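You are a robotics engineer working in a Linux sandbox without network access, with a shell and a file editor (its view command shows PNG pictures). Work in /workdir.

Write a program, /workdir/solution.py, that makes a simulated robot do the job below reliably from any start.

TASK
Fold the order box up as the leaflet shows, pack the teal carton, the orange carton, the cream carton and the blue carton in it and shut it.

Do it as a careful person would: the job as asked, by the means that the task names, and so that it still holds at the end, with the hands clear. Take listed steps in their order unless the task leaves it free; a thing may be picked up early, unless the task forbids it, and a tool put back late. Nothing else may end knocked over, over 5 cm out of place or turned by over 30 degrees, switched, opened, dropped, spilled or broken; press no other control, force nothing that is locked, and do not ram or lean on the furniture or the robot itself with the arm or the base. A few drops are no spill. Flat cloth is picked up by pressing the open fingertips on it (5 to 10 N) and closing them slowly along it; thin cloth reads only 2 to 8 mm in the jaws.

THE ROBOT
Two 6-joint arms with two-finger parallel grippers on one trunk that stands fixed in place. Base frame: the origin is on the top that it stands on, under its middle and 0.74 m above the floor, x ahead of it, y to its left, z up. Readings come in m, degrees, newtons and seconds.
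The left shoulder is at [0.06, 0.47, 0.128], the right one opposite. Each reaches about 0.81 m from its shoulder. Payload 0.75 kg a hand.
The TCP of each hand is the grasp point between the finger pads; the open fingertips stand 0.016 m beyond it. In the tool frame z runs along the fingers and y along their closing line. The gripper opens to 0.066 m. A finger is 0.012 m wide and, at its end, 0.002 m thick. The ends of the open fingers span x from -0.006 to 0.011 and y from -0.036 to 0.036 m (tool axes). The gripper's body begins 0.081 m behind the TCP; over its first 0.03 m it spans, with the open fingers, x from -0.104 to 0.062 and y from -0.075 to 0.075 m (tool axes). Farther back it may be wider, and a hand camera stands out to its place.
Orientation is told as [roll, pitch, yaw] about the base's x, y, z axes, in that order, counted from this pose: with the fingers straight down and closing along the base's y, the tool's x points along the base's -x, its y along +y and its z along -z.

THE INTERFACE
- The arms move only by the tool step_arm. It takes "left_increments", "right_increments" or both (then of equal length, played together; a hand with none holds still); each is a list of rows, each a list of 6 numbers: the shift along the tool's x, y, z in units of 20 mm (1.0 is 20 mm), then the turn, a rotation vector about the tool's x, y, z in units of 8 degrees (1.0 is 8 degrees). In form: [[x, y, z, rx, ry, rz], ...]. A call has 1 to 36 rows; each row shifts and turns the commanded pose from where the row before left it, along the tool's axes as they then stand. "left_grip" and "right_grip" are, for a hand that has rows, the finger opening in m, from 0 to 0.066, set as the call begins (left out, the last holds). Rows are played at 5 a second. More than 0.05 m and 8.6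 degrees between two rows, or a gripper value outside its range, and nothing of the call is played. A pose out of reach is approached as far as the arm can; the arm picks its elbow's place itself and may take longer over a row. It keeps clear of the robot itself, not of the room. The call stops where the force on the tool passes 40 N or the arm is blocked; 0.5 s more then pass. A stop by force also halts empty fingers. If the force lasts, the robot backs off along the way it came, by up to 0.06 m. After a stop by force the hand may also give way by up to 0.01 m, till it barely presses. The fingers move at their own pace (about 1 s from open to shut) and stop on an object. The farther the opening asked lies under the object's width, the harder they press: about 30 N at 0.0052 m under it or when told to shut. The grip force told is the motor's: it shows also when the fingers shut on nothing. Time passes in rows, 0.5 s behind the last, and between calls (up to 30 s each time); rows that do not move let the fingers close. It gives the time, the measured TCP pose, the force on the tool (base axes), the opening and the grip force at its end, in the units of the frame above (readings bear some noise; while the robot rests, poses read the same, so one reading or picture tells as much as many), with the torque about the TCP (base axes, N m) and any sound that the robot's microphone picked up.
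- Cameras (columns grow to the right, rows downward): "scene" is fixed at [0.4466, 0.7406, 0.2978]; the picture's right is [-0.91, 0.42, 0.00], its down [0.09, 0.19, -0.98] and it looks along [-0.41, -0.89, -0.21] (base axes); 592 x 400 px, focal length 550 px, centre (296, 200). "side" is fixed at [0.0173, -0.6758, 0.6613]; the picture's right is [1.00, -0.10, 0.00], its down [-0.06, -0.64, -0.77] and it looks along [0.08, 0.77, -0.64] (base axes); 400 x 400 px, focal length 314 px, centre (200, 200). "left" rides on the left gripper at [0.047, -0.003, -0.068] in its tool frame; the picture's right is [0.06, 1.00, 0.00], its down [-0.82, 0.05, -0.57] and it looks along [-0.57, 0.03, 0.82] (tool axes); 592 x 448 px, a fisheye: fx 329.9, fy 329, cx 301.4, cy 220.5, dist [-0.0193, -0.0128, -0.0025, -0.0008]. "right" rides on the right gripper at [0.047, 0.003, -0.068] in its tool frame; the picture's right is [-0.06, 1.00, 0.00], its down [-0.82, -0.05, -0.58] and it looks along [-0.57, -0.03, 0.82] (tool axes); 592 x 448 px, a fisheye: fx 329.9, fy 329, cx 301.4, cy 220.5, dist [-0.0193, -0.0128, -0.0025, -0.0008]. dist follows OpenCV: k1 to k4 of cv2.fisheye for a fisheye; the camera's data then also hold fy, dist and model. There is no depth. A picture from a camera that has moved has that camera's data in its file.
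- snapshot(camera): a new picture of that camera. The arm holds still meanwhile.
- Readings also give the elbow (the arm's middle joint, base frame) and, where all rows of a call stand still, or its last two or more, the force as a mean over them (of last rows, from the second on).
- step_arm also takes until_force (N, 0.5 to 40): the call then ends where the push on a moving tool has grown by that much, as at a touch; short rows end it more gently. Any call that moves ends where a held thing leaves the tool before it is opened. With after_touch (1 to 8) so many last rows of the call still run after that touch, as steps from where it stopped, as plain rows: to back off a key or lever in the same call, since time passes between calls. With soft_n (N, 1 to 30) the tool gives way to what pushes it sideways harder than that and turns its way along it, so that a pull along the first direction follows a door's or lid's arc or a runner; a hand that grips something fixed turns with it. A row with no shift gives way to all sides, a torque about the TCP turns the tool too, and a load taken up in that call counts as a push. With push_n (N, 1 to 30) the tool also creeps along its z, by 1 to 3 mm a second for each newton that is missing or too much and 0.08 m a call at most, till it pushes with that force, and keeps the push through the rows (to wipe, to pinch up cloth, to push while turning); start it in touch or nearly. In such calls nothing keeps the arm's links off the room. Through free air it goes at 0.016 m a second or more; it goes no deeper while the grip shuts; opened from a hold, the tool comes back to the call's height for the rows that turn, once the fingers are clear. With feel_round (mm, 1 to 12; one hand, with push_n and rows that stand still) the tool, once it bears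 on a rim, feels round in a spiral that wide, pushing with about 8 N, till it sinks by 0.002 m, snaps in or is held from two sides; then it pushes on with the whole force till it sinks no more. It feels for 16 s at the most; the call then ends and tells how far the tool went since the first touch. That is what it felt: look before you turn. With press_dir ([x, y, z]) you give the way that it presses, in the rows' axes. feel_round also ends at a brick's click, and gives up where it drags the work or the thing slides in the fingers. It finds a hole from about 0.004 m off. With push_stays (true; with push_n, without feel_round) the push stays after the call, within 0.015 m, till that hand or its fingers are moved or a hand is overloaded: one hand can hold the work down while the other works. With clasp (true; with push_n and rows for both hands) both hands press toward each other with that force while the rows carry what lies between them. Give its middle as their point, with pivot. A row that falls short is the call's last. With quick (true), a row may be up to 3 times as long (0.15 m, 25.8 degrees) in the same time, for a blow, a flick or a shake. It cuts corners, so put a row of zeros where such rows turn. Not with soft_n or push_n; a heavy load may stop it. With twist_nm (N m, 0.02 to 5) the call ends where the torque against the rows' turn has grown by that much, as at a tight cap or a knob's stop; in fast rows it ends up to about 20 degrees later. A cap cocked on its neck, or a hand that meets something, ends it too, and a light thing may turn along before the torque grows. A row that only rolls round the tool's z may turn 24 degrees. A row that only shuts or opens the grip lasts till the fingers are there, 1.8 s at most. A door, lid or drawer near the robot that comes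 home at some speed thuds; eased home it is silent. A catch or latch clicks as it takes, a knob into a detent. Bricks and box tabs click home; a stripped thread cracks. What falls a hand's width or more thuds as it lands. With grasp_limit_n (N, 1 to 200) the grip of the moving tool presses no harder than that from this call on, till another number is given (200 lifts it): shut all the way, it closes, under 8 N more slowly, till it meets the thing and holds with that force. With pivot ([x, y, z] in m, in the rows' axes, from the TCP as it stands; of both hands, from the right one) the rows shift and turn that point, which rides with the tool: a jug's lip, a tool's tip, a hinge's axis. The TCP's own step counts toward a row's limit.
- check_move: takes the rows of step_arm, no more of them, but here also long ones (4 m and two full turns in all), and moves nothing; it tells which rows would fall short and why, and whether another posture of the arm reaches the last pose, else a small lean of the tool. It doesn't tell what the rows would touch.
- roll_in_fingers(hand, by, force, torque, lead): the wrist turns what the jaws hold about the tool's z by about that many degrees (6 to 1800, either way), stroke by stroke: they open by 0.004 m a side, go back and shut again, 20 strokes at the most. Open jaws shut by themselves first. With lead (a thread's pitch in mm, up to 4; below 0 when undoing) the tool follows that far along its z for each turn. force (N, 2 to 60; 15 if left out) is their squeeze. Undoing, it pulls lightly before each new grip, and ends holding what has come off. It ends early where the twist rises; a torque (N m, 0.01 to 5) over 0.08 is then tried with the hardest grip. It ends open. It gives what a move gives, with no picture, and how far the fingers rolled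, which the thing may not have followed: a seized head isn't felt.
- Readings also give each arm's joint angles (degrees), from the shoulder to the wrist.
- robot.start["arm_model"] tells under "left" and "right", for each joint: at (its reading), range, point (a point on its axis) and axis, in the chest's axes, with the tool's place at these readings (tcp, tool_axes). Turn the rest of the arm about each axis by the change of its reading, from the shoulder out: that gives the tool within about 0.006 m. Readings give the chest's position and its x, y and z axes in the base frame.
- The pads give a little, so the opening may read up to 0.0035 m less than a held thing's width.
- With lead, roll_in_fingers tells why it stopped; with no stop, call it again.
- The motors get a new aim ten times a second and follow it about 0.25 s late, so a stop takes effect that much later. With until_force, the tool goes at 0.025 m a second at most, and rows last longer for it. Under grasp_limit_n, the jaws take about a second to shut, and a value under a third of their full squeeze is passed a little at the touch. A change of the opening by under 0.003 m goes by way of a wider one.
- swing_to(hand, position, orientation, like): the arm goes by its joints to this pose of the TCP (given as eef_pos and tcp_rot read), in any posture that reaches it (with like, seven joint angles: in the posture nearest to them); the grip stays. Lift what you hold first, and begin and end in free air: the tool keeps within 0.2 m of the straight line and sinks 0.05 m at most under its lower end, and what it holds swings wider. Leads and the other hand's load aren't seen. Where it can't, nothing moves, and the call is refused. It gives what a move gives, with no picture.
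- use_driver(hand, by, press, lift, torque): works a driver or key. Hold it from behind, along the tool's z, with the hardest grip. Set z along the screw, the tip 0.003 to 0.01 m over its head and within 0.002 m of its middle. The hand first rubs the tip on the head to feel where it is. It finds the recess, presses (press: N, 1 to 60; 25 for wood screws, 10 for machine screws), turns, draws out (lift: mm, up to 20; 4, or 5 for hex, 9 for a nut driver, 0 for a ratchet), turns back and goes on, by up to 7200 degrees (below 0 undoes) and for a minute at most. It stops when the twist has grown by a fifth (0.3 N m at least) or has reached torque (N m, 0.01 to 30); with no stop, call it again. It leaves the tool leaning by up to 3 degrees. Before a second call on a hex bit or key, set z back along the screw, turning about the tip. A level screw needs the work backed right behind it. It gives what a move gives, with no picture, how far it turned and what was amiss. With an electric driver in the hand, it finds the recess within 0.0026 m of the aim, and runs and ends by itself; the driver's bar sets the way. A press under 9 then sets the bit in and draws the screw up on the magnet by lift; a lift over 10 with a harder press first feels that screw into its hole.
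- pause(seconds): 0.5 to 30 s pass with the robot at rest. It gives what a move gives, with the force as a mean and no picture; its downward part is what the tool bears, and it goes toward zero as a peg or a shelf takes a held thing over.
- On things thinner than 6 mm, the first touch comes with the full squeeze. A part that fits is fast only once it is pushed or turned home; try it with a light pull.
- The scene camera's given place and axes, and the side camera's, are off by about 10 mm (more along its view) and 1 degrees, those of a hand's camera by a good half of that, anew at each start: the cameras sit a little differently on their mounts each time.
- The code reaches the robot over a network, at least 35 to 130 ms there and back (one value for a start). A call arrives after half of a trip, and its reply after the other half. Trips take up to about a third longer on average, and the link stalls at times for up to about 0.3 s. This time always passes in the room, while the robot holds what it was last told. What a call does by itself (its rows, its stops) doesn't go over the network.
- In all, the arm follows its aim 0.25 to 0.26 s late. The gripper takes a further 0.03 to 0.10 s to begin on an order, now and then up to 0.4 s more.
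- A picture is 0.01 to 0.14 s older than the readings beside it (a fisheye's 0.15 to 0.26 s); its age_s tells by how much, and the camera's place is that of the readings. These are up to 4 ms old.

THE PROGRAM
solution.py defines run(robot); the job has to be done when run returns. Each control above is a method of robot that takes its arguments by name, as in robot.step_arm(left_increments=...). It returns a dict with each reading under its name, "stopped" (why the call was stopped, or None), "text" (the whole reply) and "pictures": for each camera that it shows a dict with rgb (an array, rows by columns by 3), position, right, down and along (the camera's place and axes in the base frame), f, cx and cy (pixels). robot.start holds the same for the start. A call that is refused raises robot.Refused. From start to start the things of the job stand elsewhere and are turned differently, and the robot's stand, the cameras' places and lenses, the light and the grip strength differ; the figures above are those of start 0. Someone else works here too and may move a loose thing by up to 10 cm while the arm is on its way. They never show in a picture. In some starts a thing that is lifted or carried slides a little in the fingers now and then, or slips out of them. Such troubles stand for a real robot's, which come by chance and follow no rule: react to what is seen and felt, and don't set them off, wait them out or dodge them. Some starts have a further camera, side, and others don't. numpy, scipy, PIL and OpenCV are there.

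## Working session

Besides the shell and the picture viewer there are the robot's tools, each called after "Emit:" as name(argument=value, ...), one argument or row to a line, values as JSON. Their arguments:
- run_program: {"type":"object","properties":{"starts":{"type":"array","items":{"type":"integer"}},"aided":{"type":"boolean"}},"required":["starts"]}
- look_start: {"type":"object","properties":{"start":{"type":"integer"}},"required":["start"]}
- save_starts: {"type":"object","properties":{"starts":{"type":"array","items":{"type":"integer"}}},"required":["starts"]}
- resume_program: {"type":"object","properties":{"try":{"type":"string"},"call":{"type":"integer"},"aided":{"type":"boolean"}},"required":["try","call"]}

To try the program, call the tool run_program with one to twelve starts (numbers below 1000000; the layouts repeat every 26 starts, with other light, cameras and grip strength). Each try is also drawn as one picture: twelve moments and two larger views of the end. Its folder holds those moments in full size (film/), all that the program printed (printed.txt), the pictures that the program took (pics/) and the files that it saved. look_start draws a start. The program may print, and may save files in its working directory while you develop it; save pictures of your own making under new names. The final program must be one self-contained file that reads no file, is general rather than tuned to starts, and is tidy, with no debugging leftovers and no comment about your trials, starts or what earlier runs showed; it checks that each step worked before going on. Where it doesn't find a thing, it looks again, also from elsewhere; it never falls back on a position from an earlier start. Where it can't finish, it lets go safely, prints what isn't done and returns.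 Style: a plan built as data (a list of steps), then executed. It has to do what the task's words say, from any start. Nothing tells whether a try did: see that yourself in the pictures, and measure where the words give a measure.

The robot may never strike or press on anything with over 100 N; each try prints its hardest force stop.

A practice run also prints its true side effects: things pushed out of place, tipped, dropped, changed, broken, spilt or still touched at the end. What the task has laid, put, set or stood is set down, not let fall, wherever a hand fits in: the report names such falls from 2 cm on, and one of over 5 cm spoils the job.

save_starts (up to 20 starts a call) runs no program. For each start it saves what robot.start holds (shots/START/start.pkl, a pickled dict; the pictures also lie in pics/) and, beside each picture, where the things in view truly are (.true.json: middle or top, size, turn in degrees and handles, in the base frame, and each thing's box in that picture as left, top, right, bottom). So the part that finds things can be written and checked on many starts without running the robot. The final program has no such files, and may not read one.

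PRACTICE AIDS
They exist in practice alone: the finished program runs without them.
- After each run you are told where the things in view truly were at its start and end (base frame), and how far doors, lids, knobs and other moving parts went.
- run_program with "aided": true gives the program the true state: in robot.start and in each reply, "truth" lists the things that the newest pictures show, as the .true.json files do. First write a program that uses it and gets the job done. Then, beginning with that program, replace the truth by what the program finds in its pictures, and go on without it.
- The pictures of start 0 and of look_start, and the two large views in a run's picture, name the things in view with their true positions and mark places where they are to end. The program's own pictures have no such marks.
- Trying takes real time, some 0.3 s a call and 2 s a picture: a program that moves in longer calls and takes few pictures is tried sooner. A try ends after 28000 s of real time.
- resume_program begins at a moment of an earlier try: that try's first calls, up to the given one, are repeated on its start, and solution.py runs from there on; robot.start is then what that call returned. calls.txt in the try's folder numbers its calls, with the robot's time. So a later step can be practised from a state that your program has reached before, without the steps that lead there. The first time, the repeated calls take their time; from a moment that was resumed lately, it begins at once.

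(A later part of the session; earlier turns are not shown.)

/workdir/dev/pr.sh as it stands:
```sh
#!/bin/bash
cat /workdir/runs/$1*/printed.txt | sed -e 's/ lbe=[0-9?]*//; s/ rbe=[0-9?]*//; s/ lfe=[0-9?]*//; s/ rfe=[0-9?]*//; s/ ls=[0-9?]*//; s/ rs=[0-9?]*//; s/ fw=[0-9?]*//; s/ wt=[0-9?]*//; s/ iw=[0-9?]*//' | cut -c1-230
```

```bash
cd /workdir; cat dev/p5_room.py; cat dev/fake.py
```

```text
# ---------------------------------------------------------------- room to move

def shell(low, high, heights, top_low=None, top_high=None):
    """Points on a tapered block of the hand; mm, across the fingertip frame and up from the fingertips."""
    sizes = np.r_[np.subtract(high, low), heights[1] - heights[0]]
    parts = np.stack(np.meshgrid(*(np.linspace(0, 1, int(size / 19) + 2) for size in sizes)), axis=-1).reshape(-1, 3)
    parts = parts[(parts % 1 == 0).any(axis=1)]
    a, b = (foot + np.subtract(top or foot, foot) * parts[:, 2:] for foot, top in ((low, top_low), (high, top_high)))
    return np.c_[a + (b - a) * parts[:, :2], -heights[0] - sizes[2] * parts[:, 2]] / 1000


FINGER = np.vstack([shell((-8, 0.5), (7, 4.5), (7, 65), (-32, 6), (23, 27)), shell((-32, 6), (23, 27), (77, 90), (-22, 8), (15, 27))])
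BODY = np.vstack([shell((-30, -75), (16, 75), (90, 117)), shell((-45, -16), (28, 16), (132, 150)),
                  shell((-127, -27), (-45, 27), (110, 157)), shell((15, -11), (60, 11), (80, 110)),
                  [(0.04 * np.cos(a), 0.04 * np.sin(a), -h) for a in np.arange(0, 6.2, 0.63) for h in np.arange(0.165, 0.25, 0.02)]])
FINGERS = 2 * len(FINGER)
MAST = [((0, 0, 0), (0, 0, 0.08), 0.046), ((0, 0, 0.09), (-0.2, 0, 0.59), 0.022)]
FEET = [(Pose([0.06, 0.4425 * side, 0]), np.array([-0.117, -0.101, -1]), np.array([0.117, 0.101, 0.1])) for side in (1, -1)]
ROOMY, TIGHT = 0.02, 0.004


def hand_points(width):
    """Points on the fingers, then on the hand's body, in the fingertip frame."""
    finger = FINGER + [0, width / 2, 0]
    return np.vstack([finger, finger * [1, -1, 1], BODY])


def arm_points(arm, q, tip, width):
    _, axes, joints = arm.chain(q)
    ring = 0.033 * np.array([turn(axes[3], angle) @ axes[2] for angle in np.arange(0, 6, 0.7)])
    return np.vstack([tip @ hand_points(width), tip @ arm.load, (np.linspace(joints[2], joints[4], 16)[:, None] + ring).reshape(-1, 3)])


def gaps_to_rod(points, a, b, radius):
    along, off = np.subtract(b, a), points - a
    return np.linalg.norm(off - np.clip(off @ along / (along @ along), 0, 1)[..., None] * along, axis=-1) - radius


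def gaps_to_block(points, pose, low, high):
    inside = (points - pose.p) @ pose.R
    off = np.maximum(np.maximum(low - inside, inside - high), 0)
    return np.sqrt(np.einsum("...i,...i", off, off))


def gap_between(points, others):
    return min(cKDTree(others).query(points, distance_upper_bound=2 * ROOMY)[0].min(), 2 * ROOMY)


def panel_blocks(box, angles):
    return {name: (box @ pose, np.r_[PANELS[name][3].min(axis=0), 0], np.r_[PANELS[name][3].max(axis=0), CARD])
            for name, pose in panel_poses(angles).items()}


def box_points(angles):
    """Points round all panels, in the box frame."""
    return np.vstack([pose @ np.linspace([*a, CARD / 2], [*b, CARD / 2], int(np.linalg.norm(b - a) / 0.025) + 1, endpoint=False)
                      for name, pose in panel_poses(angles).items() for a, b in zip(PANELS[name][3], np.roll(PANELS[name][3], -1, 0))])


class Room:
    """The distance from any place to what stands round the box, and the stretch of x in which the table is."""
    CELL, LOW, HIGH = 0.004, np.array([-0.34, -0.62, 0.0]), np.array([0.7, 0.62, 0.32])

    def __init__(self, blocks, table):
        self.blocks, self.table = blocks, table
        grid = np.stack(np.meshgrid(*(np.arange(a, b, self.CELL, dtype=np.float32) for a, b in zip(self.LOW, self.HIGH)), indexing="ij"), -1)
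        self.field = np.empty(grid.shape[:3], np.float32)
        for field, points in zip(self.field, grid):
            mast = [np.where(points[..., 2] > 0.014, gaps_to_rod(points, *rod), 1) for rod in MAST]  # flat card slides under it
            field[:] = np.min(mast + [gaps_to_block(points, *foot) for foot in FEET]
                              + [2 * gaps_to_block(points, *block) for block in blocks], axis=0)

    def gaps(self, points, frame=Pose([0, 0, 0])):
        """Distances at points that are given in a frame."""
        cells = points.reshape(-1, 3) @ np.float32(frame.R.T / self.CELL) + np.float32((frame.p - self.LOW) / self.CELL + 0.5)
        return self.field.take(np.ravel_multi_index(cells.astype(int).T, self.field.shape, mode="clip")).reshape(points.shape[:-1])

    def for_box(self, box, points, borne):
        """Room round the box's points; 0 unless the table bears certain others."""
        x = (box @ borne)[:, 0]
        return self.gaps(points, box).min() if self.table[0] < x.min() and x.max() < self.table[1] else 0.0


class Reach:
    """One way for a hand to do a job: the fingertip poses that mark it (box frame), the opening and a style."""

    def __init__(self, poses, width, cost=0.0, **style):
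        self.poses, self.width, self.cost = poses, width, cost
        self.__dict__.update(style)


class Ways:
    """The reaches that keep clear of the box, which passes through states meanwhile. The fingers may touch some panels.

    A help is given since a certain pose of the working hand."""

    def __init__(self, angles, reaches, states, touched, since=0):
        self.since = since
        P, R = (np.array([[getattr(pose, part) for pose in reach.poses] for reach in reaches]) for part in "pR")
        points = np.array([hand_points(reach.width) for reach in reaches])[:, None] @ R.swapaxes(2, 3) + P[:, :, None]
        room = np.minimum(ROOMY, points[:, :, FINGERS:, 2].min(axis=(1, 2)))
        for i, state in enumerate(states):
            for name, block in panel_blocks(Pose([0, 0, 0]), {**angles, **state}).items():
                gaps = gaps_to_block(points[:, min(i, P.shape[1] - 1)], *block)
                room = np.minimum(room, 2 * gaps[:, FINGERS:].min(axis=1))
                if name not in touched:
                    room = np.minimum(room, 4 * gaps[:, :FINGERS].min(axis=1))
        keep = room > TIGHT
        self.reaches, self.room, self.P, self.R = [r for r, k in zip(reaches, keep) if k], room[keep], P[keep], R[keep]
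        self.points, self.cost = points[keep].astype(np.float32), np.array([reach.cost for reach in self.reaches])

    def rate(self, arm, box, room, wanted=True):
        """The least room of each reach, in m; a degree to a joint's limit counts as a millimetre."""
        least = np.where(wanted, self.room, 0)
        use = least > TIGHT
        least[use] = np.minimum(least[use], arm.postures(box @ self.P[use], box.R @ self.R[use])[1] / 1000)
        use = least > TIGHT
        least[use] = np.minimum(least[use], room.gaps(self.points[use], box).min(axis=(1, 2), initial=1))
        return least

    def take(self, number, arm, box):
        """A reach as an arm would do it; None if the robot's own guard round its feet would stop it."""
        reach = copy.copy(self.reaches[number])
        reach.arm, tips = arm, [box @ pose for pose in reach.poses]
        reach.q = arm.joints_along(*tips)
        reach.points = [arm_points(arm, q, tip, reach.width) for q, tip in zip(reach.q, tips)]
        as_read = np.vstack([arm.chain(q - arm.errors[:6])[0] @ (TIP + hand_points(reach.width)) for q in reach.q])
        return reach if min(gaps_to_block(as_read, *foot).min() for foot in FEET) > 0.002 else None


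class Task:
    """The ways of a working hand, and those of the other hand for each help that it gives, for the box with certain angles."""

    def __init__(self, angles, work, *helps, borne=(), hands=HANDS):
        self.work, self.helps, self.hands, self.apart = Ways(angles, *work), [Ways(angles, *ways) for ways in helps], hands, {}
        self.swept = np.unique(np.vstack([box_points({**angles, **state}) for state in work[1]]).round(4), axis=0).astype(np.float32)
        self.borne = np.array([(u, v, 0) for u, v in [*borne, *itertools.product((-0.08, 0.08), (-0.055, 0.055))]])

    def room_between(self, number, ways):
        """Room between one working reach and each helping one."""
        if (number, ways) not in self.apart:
            tree = cKDTree(self.work.points[number, ways.since:].reshape(-1, 3))
            self.apart[number, ways] = 1.5 * (tree.query(ways.points[:, :3], distance_upper_bound=0.022)[0].min(axis=(1, 2)) - 0.008)
        return self.apart[number, ways]

    def options(self, arms, box, room, fussy, count):
        """Some of the best choices: (merit, room, working arm, its reach's number, other arm, its best numbers for each help)."""
        found = []
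        for arm, other in (arms, arms[::-1]):
            works = self.work.rate(arm, box, room, arm.name in self.hands)
            numbers = [i for i in np.argsort(fussy * self.work.cost - works) if works[i] > TIGHT][:count]
            rates = [ways.rate(other, box, room, np.any([self.room_between(i, ways) > TIGHT for i in numbers], axis=0))
                     for ways in self.helps if numbers]
            for i in numbers:
                least, cost, ranks = works[i], self.work.cost[i], []
                for ways, rate in zip(self.helps, rates):
                    rooms = np.minimum(np.minimum(rate, self.room_between(i, ways)), works[i])
                    order = np.argsort(np.where(rooms > TIGHT, fussy * ways.cost - rooms, 1))[:count]
                    least, cost = min(least, rooms[order[0]]), cost + ways.cost[order[0]]
                    ranks.append(order[rooms[order] > TIGHT])
                if least > TIGHT:
                    found.append((least - fussy * cost, least, arm, i, other, ranks))
        return sorted(found, key=lambda choice: -choice[0])

    def room_at(self, arms, box, room):
        """How much room the task has with the box at a place."""
        round_box = room.for_box(box, self.swept, self.borne)
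        found = round_box > TIGHT and self.options(arms, box, room, 0.25, 4)
        return min(found[0][1], round_box) if found else 0.0

    def choose(self, arms, box, room):
        """The working reach and the helping ones."""
        for _, least, arm, i, other, ranks in self.options(arms, box, room, 1.0, 12):
            chosen = [self.work.take(i, arm, box)]
            for ways, numbers in zip(self.helps, ranks):
                helps = (ways.take(j, other, box) for j in numbers if chosen[0])
                chosen.append(next((reach for reach in helps if reach and
                                    gap_between(np.vstack(chosen[0].points[ways.since:]), np.vstack(reach.points)) > 0.01), None))
            if all(chosen):
                chosen[0].room = least
                return chosen
        raise Trouble("there is no room for the hands")


# The box has to be moved about for the hands to get at it. Its stations lie on a grid of x, y and yaw; costs are in seconds.
STATIONS = np.arange(-0.06, 0.39, 0.02), np.arange(-0.28, 0.29, 0.02), np.arange(-180.0, 180, 10)
NEIGHBOURS = [(step, 0.5 * np.linalg.norm(step)) for step in itertools.product((-1, 0, 1), repeat=3) if any(step)]
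MOVE_COST = 14.0


def station(cell):
    return on_table(*(axis[i] for axis, i in zip(STATIONS, cell)))


def cell_of(box):
    (xs, ys, yaws), (x, y, _) = STATIONS, box.p
    return np.abs(xs[1:-1] - x).argmin() + 1, np.abs(ys[1:-1] - y).argmin() + 1, np.abs(wrap(yaws - box.yaw)).argmin()


def over_stations(measure):
    shape = [len(axis) for axis in STATIONS]
    values = np.zeros(shape)
    values[1:-1, 1:-1] = np.reshape([measure(station((i + 1, j + 1, k))) for i, j, k in np.ndindex(*np.add(shape, [-2, -2, 0]))],
                                    np.add(shape, [-2, -2, 0]))
    return values


def cramp_cost(room):
    return np.where(room > TIGHT, 70 * (1 - np.minimum(room / ROOMY, 1)) ** 2, np.inf)


class Chart:
    """Where to have the box for a task, so that it and all later ones cost the least."""

    def __init__(self, task, angles, arms, room, later):
        self.task, self.later = task, later
        self.points, self.borne = box_points(angles).astype(np.float32), task.borne[-4:]
        self.there = cramp_cost(over_stations(lambda box: task.room_at(arms, box, room))) + later
        self.toll = np.interp(over_stations(lambda box: room.for_box(box, self.points, self.borne)), [0, 0.005, 0.012, 0.024], [400, 30, 1, 0])
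        self.toll[[0, -1]] = self.toll[:, [0, -1]] = np.inf
        self.effort = 1 if angles["left side"] > 50 else 3  # the flat blank is harder to move
        self.moving, before = self.there, None
        while not np.array_equal(self.moving, before):
            before = self.moving
            via = np.min([np.roll(before, step, (0, 1, 2)) + self.effort * price for step, price in NEIGHBOURS], axis=0)
            self.moving = np.minimum(self.there, via + self.toll)
        self.total = np.minimum(self.there, self.moving + self.effort * MOVE_COST)

    def route(self, box):
        """The stations that lead from the box's place to the best one."""
        cells = [cell_of(box)]
        while self.moving[cells[-1]] < self.there[cells[-1]]:
            options = [(tuple(np.add(cells[-1], step) % self.there.shape), price) for step, price in NEIGHBOURS]
            cells.append(min(options, key=lambda option: self.moving[option[0]] + self.effort * option[1])[0])
        return [station(cell) for cell in cells[1:] or cells]
import sys; sys.path.insert(0,'/workdir/dev')
import devlib; from devlib import *
devlib.report=lambda *a,**k:None
class FakeRobot:
    class Refused(Exception): pass
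    def __init__(s,n): s.start=pickle.load(open(f'/workdir/shots/{n}/start.pkl','rb'));s.n=0;s.t=0;s.truth={}
    def pause(s,seconds): s.t+=seconds+.5
    def ang(s): return ''
class FakeRig(Rig):
    def take(s,r): pass
    def settle(s,a,q): a.q=q.copy()
    def play(s,plans,grip,options):
        n=len(next(iter(plans.values())));s.robot.t+=n*.2+.6;s.robot.n+=1;j=s.job
        for a in grip: a.width=max(grip[a],0)
        worst={}
        for i in range(n):
            for a,p in plans.items():
                aim=a.chain(p[i][3])[0];d,t=a.command.gap(aim)
                if d>.05 or t>8.6: print('  ?? row too long',d,t)
                if np.abs(p[i][1]-a.q_goal).max()>.35: print('  ?? joint jump',np.degrees(p[i][1]-a.q_goal))
                a.goal,a.q_goal,a.way,a.q_command=p[i];a.q=a.q_goal;a.command=aim;a.squeeze=8
            if i%2 and i<n-1: continue
            P=[j.points_of(a) for a in j.arms]
            g={'hands':gap_between(*P),'room':min(j.room.gaps(p).min() for p in P)}
            for k,v in g.items(): worst[k]=min(worst.get(k,1),v)
        bad={k:round(v*1e3) for k,v in worst.items() if v<.007}
        if bad: print('  ?? gaps',s.robot.n,bad)
    def swing(s,a,tip,q):
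        q=a.joints_for(tip,q,a.way);s.robot.t+=1.2+np.abs(q-a.q).max()*.6;s.robot.n+=1
        a.goal,a.q_goal,a.q=tip,q,q;a.command=a.chain(q)[0]
class Dry(Dev):
    def __init__(s,n,layout=None):
        s.n=n;r=FakeRobot(n);s.rig=FakeRig(r);s.rig.job=s;s.arms=list(s.rig.arms.values());s.angles=dict.fromkeys(PANELS,0.);s.holder=None
        from layouts import truth
        b=truth(n)['order box'];s.box=on_table(*b['centre'][:2],b['yaw']);s.room=room_for('A' if b['yaw']>0 else 'B',truth(n).get('picking tray'))
        for a in s.arms: t=parking_place(a);s.rig.swing(a,t,a.joints_along(t)[0])
    def look(s,arm=None): pass
    def save(s): pass
    def find_carton(s,name,arm=None):
        from layouts import truth
        t=truth(s.n)[name+' carton'];return Pose([*t['centre'][:2],.004],rot_z(t['yaw']))
    def after(s,step): s.angles.update(step.result)
    def prise_up(s,name,work,hold,**k):
        s.hold_down(hold,20);s.go_over(work);devlib.print=lambda *a:None;s.prise(work,**k);del devlib.print;s.angles[name]=10
    def say(s,tag): print('##',s.rig.robot.n,tag,f't={s.rig.robot.t:.0f} cpu={time.process_time():.0f}')

def itinerary(j,plan,charts):
    box=j.box;o=[]
    for st,c in zip(plan,charts):
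        cell=cell_of(box)
        if c.there[cell]>c.total[cell]:
            r=c.route(box);box=r[-1];o.append(f'\n   ->({box.p[0]*100:.0f},{box.p[1]*100:.0f},{box.yaw:.0f})n{len(r)} toll{max(c.toll[cell_of(b)] for b in r):.0f}/{c.toll[cell]:.0f}')
        o.append(''.join(w[0] for w in st.words.replace('the ','').split())+f':{c.task.room_at(j.arms,box,j.room)*1e3:.0f}')
    print(f'total {charts[0].total[cell_of(j.box)]:.0f}',*o)
if __name__=='__main__':
    j=Dry(int(sys.argv[1]));plan=make_plan("left" if j.box.yaw>0 else "right");charts=make_charts(plan,dict(j.angles),j.arms,j.room);print(sys.argv[1],'charts',time.process_time())
    itinerary(j,plan,charts)
    if len(sys.argv)>2: j.go(plan,charts)
```

```bash
cd /workdir; for r in 049 050 051; do echo == $r; dev/pr.sh $r | tail -22 | cut -c1-220; done
```

```text
== 049
   use room 7 r c2 [  7 252  27] z[ 0.2 -0.6 -0.8] x[ 0.9  0.3 -0. ] q5 27 || l c7 [  0 -30   3] z[ 0.   0.3 -1. ] x[-0.   1.   0.3] q5 71
294 raised l at[  0 -24   4] e[ 0.8  4.8 -0.4] F[-3  0 19] w0.0 g23.1 | r at[  8   4 173] e[ 0.6  2.9 -0.3] F[-8 13 -3] w55.1 g0.4 box [0.349, 0.075, 0.002] 120.0 t0 llw=88? l=25 bw=90 rlw=90? lf=100
## 298 raise the lid box [0.349, 0.076, 0.002] 120.0 t0 llw=88? l=7 bw=33? rlw=90? lf=82
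STATE 298
   use room 14 r c0 [  0 229  74] z[ 0.  -0.8 -0.6] x[ 1.  0. -0.] q5 48 || l c0 [  0 -77  36] z[ 0.   0.5 -0.8] x[-1.  0. -0.] q5 89
304 push l at[  2 -75  30] e[ 1.9  2.2 -6.4] F[-10  -7  -2] w0.0 g23.3 | r at[ -2 152 128] e[-2.3  1.9 -1.6] F[-6  4 -2] w0.0 g25.6 box [0.349, 0.076, 0.002] 120.0 t0 llw=88 l=10 bw=33? rlw=90 lf=82
305 push l at[  2 -75  30] e[ 1.8  2.2 -5.8] F[-10  -6  -2] w0.0 g23.5 | r at[  0 116 144] e[-0.5  2.4 -1.8] F[-8  7 -1] w0.0 g25.6 box [0.349, 0.076, 0.002] 120.0 t0 llw=88 l=12 bw=33? rlw=90 lf=82
306 push l at[  2 -75  30] e[ 1.8  2.2 -5.7] F[-9 -6 -2] w0.0 g23.3 | r at[ -1  77 151] e[-0.9  1.9 -1.1] F[-7  8 -2] w0.0 g25.5 box [0.347, 0.075, 0.007] 120.0 t4 llw=88 l=14 bw=76 rlw=90 lf=82
307 push l at[  2 -75  31] e[ 1.7  2.  -5.5] F[-9 -6 -3] w0.0 g23.0 | r at[  0  40 146] e[ 0.2  0.7 -0.7] F[-8  9 -2] w0.0 g26.0 box [0.347, 0.076, 0.007] 119.0 t4 llw=88 l=16 bw=90 rlw=90 lf=82
308 push l at[  1 -75  31] e[ 1.4  1.8 -5.1] F[-9 -5 -2] w0.0 g23.0 | r at[  1  11 130] e[0.6 2.7 0.2] F[-8 13  0] w0.0 g25.9 box [0.347, 0.076, 0.007] 119.0 t5 llw=88 l=36 bw=90 rlw=90 lf=82
309 push l at[  1 -75  31] e[ 1.5  1.6 -5. ] F[-8 -6 -2] w0.0 g22.9 | r at[  1 -18  96] e[ 1.1  2.2 -0.2] F[-10  14  -1] w0.0 g26.3 box [0.346, 0.077, 0.009] 119.0 t6 llw=88 l=64 bw=90 rlw=90 lf=82
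310 push 4.2 r at[  1 -21  88] e[1.4 2.9 0.1] F[-10  15   0] w0.0 g25.7 box [0.348, 0.078, 0.003] 119.0 t1 llw=88 l=68 bw=90 rlw=90 lf=82
311 push 4.4 r at[  2 -24  81] e[1.8 2.8 1.1] F[-9 15 -1] w0.0 g25.7 box [0.349, 0.078, 0.002] 119.0 t0 llw=88 l=73 bw=90 rlw=90 lf=82
312 push 4.6 r at[  3 -26  79] e[2.8 2.3 8.3] F[-8 12  4] w0.0 g25.6 box [0.349, 0.079, 0.002] 119.0 t0 llw=88 l=74 bw=90 rlw=90 lf=81
313 push 4.8 r at[  5 -29  79] e[ 4.8  1.3 16.6] F[-8 15  8] w0.0 g25.8 box [0.35, 0.082, 0.002] 119.0 t0 llw=88 l=74 bw=90 rlw=90 lf=81
314 push 5.0 r at[  6 -31  79] e[ 6.2  0.1 25.6] F[-9 16 13] w0.0 g25.4 box [0.351, 0.084, 0.002] 119.0 t0 llw=88 l=74 bw=91 rlw=90 lf=80
315 press r at[  7 -31  79] e[ 6.6 -0.1 25.4] F[ 0  4 24] w0.0 g25.2 box [0.351, 0.084, 0.002] 119.0 t0 llw=88 l=74 bw=90 rlw=90 lf=80
317 ease r at[  6 -27  66] e[6.  3.6 3.7] F[ 10 -10   4] w0.0 g25.9 box [0.345, 0.08, 0.002] 120.0 t0 llw=88 l=82 bw=90 rlw=90 lf=60
318 ease r at[  3 -26  71] e[ 2.7  1.8 -4.6] F[ 11 -15   1] w0.0 g25.8 box [0.345, 0.077, 0.002] 120.0 t0 llw=88 l=79 bw=90 rlw=90 lf=67
## 321 shut the lid box [0.349, 0.08, 0.002] 120.0 t0 llw=88 l=61 bw=81 rlw=90 lf=79
STATE 321
## 324 end box [0.353, 0.083, 0.002] 120.0 t0 llw=88 l=60 bw=80? rlw=90 lf=79
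== 050
294 raised l at[  1 -25   4] e[ 0.8  4.9 -0.4] F[-2  1 19] w0.0 g23.5 | r at[  8   5 173] e[ 0.6  3.1 -0.2] F[-7 14 -3] w55.1 g0.5 box [0.348, 0.076, 0.002] 119.0 t0 llw=88? l=24 bw=90 rlw=90? lf=100
## 298 raise the lid box [0.348, 0.076, 0.002] 119.0 t0 llw=88? l=10 bw=44? rlw=90? lf=100
STATE 298
   use room 14 r c0 [  0 229  74] z[ 0.  -0.8 -0.6] x[ 1.  0. -0.] q5 49 || l c0 [  0 -77  36] z[ 0.   0.5 -0.8] x[-1.  0. -0.] q5 90
304 push l at[  2 -75  30] e[ 1.6  2.  -6.1] F[-12  -7  -3] w0.0 g23.3 | r at[ -2 151 130] e[-1.7  1.5 -0.6] F[-8  5  0] w0.0 g25.9 box [0.348, 0.076, 0.002] 119.0 t0 llw=88 l=10 bw=44? rlw=90 lf=100
305 push l at[  1 -75  30] e[ 1.4  1.9 -6.1] F[-11  -8  -3] w0.0 g23.1 | r at[ -1 116 145] e[-0.6  2.4 -1.1] F[-8  6 -2] w0.0 g25.6 box [0.348, 0.076, 0.002] 119.0 t0 llw=88 l=12 bw=44? rlw=90 lf=100
306 push l at[  1 -75  30] e[ 1.3  1.9 -5.6] F[-11  -7  -2] w0.0 g23.7 | r at[ -1  76 152] e[-1.   1.4 -0.3] F[-9  8 -2] w0.0 g25.6 box [0.346, 0.075, 0.009] 119.0 t6 llw=88 l=14 bw=75 rlw=90 lf=100
307 push l at[  1 -75  30] e[ 1.4  2.1 -5.6] F[-10  -7  -2] w0.0 g23.5 | r at[  0  41 146] e[-0.1  1.3 -0.8] F[-8  9 -1] w0.0 g25.9 box [0.345, 0.076, 0.008] 118.0 t6 llw=88 l=16 bw=89 rlw=90 lf=100
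308 push l at[  2 -75  30] e[ 1.6  2.  -5.8] F[-11  -7  -2] w0.0 g23.2 | r at[  0  10 130] e[ 0.1  1.8 -0.3] F[-9 13  0] w0.0 g25.9 box [0.345, 0.077, 0.009] 118.0 t6 llw=88 l=36 bw=90 rlw=90 lf=100
309 push l at[  2 -76  31] e[ 1.8  1.3 -5.2] F[-9 -6 -2] w0.0 g22.9 | r at[  1 -17  97] e[1.4 2.7 0.6] F[-10  14  -1] w0.0 g26.3 box [0.344, 0.078, 0.011] 118.0 t7 llw=88 l=64 bw=90 rlw=90 lf=100
310 push 4.2 r at[  2 -21  88] e[2.1 2.9 0.3] F[-10  15   0] w0.0 g25.7 box [0.346, 0.078, 0.005] 118.0 t3 llw=88 l=68 bw=90 rlw=90 lf=100
311 push 4.4 r at[  2 -24  81] e[2.  2.7 1.1] F[-9 15 -1] w0.0 g26.1 box [0.348, 0.079, 0.002] 118.0 t0 llw=88 l=72 bw=90 rlw=90 lf=100
312 push 4.6 r at[  2 -26  73] e[1.9 2.4 2.5] F[-8 12  1] w0.0 g25.9 box [0.348, 0.079, 0.002] 118.0 t0 llw=88 l=77 bw=90 rlw=90 lf=100
313 push 4.8 r at[  1 -28  64] e[1.1 2.4 2.4] F[-9 13  1] w0.0 g26.3 box [0.348, 0.078, 0.002] 118.0 t0 llw=88 l=82 bw=90 rlw=90 lf=100
314 push 5.0 r at[  1 -29  55] e[1.3 2.4 2.3] F[-8 12  2] w0.0 g25.5 box [0.348, 0.078, 0.002] 118.0 t0 llw=88 l=87 bw=90 rlw=90? lf=100
315 press r at[ -1 -26  46] e[-1.   4.6 -7. ] F[ 3 -2 12] w0.0 g25.4 box [0.347, 0.076, 0.002] 118.0 t0 llw=88 l=93 bw=90 rlw=90? lf=100
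317 ease r at[ -1 -29  56] e[-0.9  1.5 -5.6] F[ 12 -15   0] w0.0 g24.9 box [0.347, 0.077, 0.002] 118.0 t0 llw=88 l=88 bw=90 rlw=90? lf=101
318 ease r at[ -1 -28  69] e[-0.8 -0.1 -5.9] F[ 10 -15   0] w0.0 g26.0 box [0.348, 0.077, 0.002] 118.0 t0 llw=88 l=83 bw=90? rlw=90 lf=101
319 ease r at[ -1  77 148] e[-1.2  2.1 -3.5] F[10 -8 -1] w0.0 g26.3 box [0.348, 0.077, 0.002] 118.0 t0 llw=88 l=56 bw=90? rlw=90 lf=100
## 321 shut the lid box [0.348, 0.077, 0.002] 118.0 t0 llw=88 l=56 bw=52 rlw=90 lf=100
STATE 321
## 324 end box [0.348, 0.077, 0.002] 118.0 t0 llw=88 l=56 bw=52 rlw=90 lf=100
== 051
   use room 7 r c2 [  7 252  27] z[ 0.2 -0.6 -0.8] x[ 0.9  0.3 -0. ] q5 27 || l c7 [  0 -30   3] z[ 0.   0.3 -1. ] x[-0.   1.   0.3] q5 71
294 raised l at[  1 -25   4] e[ 0.6  4.4 -0.5] F[-2  1 19] w0.0 g23.3 | r at[  8   5 173] e[ 0.3  3.3 -0.4] F[-8 12 -2] w55.1 g0.1 box [0.348, 0.076, 0.002] 119.0 t0 llw=88? l=24 bw=90 rlw=90? lf=101
## 298 raise the lid box [0.348, 0.076, 0.002] 119.0 t0 llw=88? l=6 bw=90? rlw=90? lf=82
STATE 298
   use room 14 r c0 [  0 229  74] z[ 0.  -0.8 -0.6] x[ 1.  0. -0.] q5 49 || l c0 [  0 -77  36] z[ 0.   0.5 -0.8] x[-1.  0. -0.] q5 90
304 push l at[  2 -75  30] e[ 1.9  2.3 -5.9] F[-11  -7  -3] w0.0 g23.1 | r at[ -2  76 152] e[-1.8  1.5 -0.1] F[-9  8 -2] w0.0 g26.1 box [0.345, 0.076, 0.007] 119.0 t4 llw=88 l=14 bw=76 rlw=90 lf=82
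305 push l at[  2 -75  31] e[ 1.8  2.2 -5.2] F[-9 -7 -1] w0.0 g23.9 | r at[  3  40 101] e[3.1 2.2 5.5] F[-6  9  3] w0.0 g25.9 box [0.347, 0.077, 0.002] 119.0 t0 llw=88 l=33 bw=90 rlw=90 lf=82
306 push l at[  2 -75  31] e[ 1.8  2.2 -5.1] F[-9 -5 -2] w0.0 g22.8 | r at[ 3 32 79] e[2.5 0.6 6.5] F[-7  9  4] w0.0 g25.2 box [0.347, 0.077, 0.002] 119.0 t0 llw=88 l=55 bw=90 rlw=90? lf=82
307 ready l at[  3 -95  65] e[ 2.8 -3.  -7.2] F[ 0  0 -5] w0.0 g23.2 | r at[ 0 35 69] e[ 0.3  3.9 -2. ] F[ 4 -1  6] w0.0 g26.2 box [0.347, 0.077, 0.002] 119.0 t0 llw=88 l=63 bw=90 rlw=90? lf=82
308 tuck 68 l at[  2 -71  65] e[ 2.2 -1.2 -6.7] F[-17 -10   0] w0.0 g23.3 | r at[ 0 35 66] e[-0.3  4.4 -3.9] F[-7 11  3] w0.0 g25.9 box [0.347, 0.077, 0.002] 119.0 t0 llw=88 l=68 bw=90 rlw=90? lf=86
309 tuck 68 l at[  1 -50  65] e[ 0.7  5.4 -7. ] F[-16 -11  -1] w0.0 g23.2 | r at[ 0 35 66] e[-0.1  4.4 -3.7] F[-6  8  4] w0.0 g26.3 box [0.347, 0.077, 0.002] 119.0 t0 llw=88 l=68 bw=90 rlw=90? lf=122
310 tuck 72 l at[  0 -50  60] e[ 0.3  4.7 -4.1] F[ 4 -2  1] w0.0 g22.9 | r at[-1 35 64] e[-0.6  5.7 -2.8] F[-9 13  5] w0.0 g25.6 box [0.347, 0.077, 0.002] 119.0 t0 llw=88 l=71 bw=90 rlw=90? lf=120
311 tuck 76 l at[  0 -52  55] e[ 0.2  3.8 -0.6] F[-3 -5  3] w0.0 g22.9 | r at[ 0 34 63] e[ 0.   5.6 -0.8] F[-9 13  6] w0.0 g25.2 box [0.347, 0.077, 0.002] 119.0 t0 llw=88 l=72 bw=90 rlw=90? lf=118
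312 tuck 79 l at[ -1 -83  58] e[-0.7 -2.6 -0.4] F[15  9  0] w0.0 g23.2 | r at[ 0 28 56] e[ 0.2  5.7 -6.7] F[-8 10  2] w0.0 g25.7 box [0.35, 0.079, 0.002] 119.0 t0 llw=88 l=83 bw=90 rlw=90? lf=101
313 push 85 r at[ 0 18 50] e[-0.4  7.4 -8.3] F[-8 11  3] w0.0 g26.0 box [0.357, 0.083, 0.002] 118.0 t0 llw=88 l=92 bw=90 rlw=90? lf=100
314 push 90 r at[ 1  7 49] e[ 1.5  6.3 -4.3] F[-4  9  9] w0.0 g25.7 box [0.365, 0.09, 0.001] 119.0 t0 llw=88 l=93 bw=90 rlw=90? lf=101
315 push 90 r at[ 2  7 49] e[ 2.   5.4 -4.4] F[ 5 -2 17] w0.0 g25.8 box [0.366, 0.09, 0.001] 119.0 t0 llw=88 l=93 bw=90 rlw=90? lf=102
317 ease r at[-2  2 56] e[-1.6  1.  -5. ] F[-2  3 -5] w0.0 g25.7 box [0.368, 0.09, 0.002] 119.0 t0 llw=88 l=87 bw=90 rlw=90? lf=101
318 ease r at[  0  42 117] e[ 0.1  0.8 -5.8] F[ 8 -9  0] w0.0 g26.0 box [0.374, 0.095, 0.002] 118.0 t0 llw=88 l=57 bw=54 rlw=90 lf=101
## 319 shut the lid box [0.374, 0.095, 0.002] 118.0 t0 llw=88 l=57 bw=54 rlw=90 lf=101
STATE 319
```

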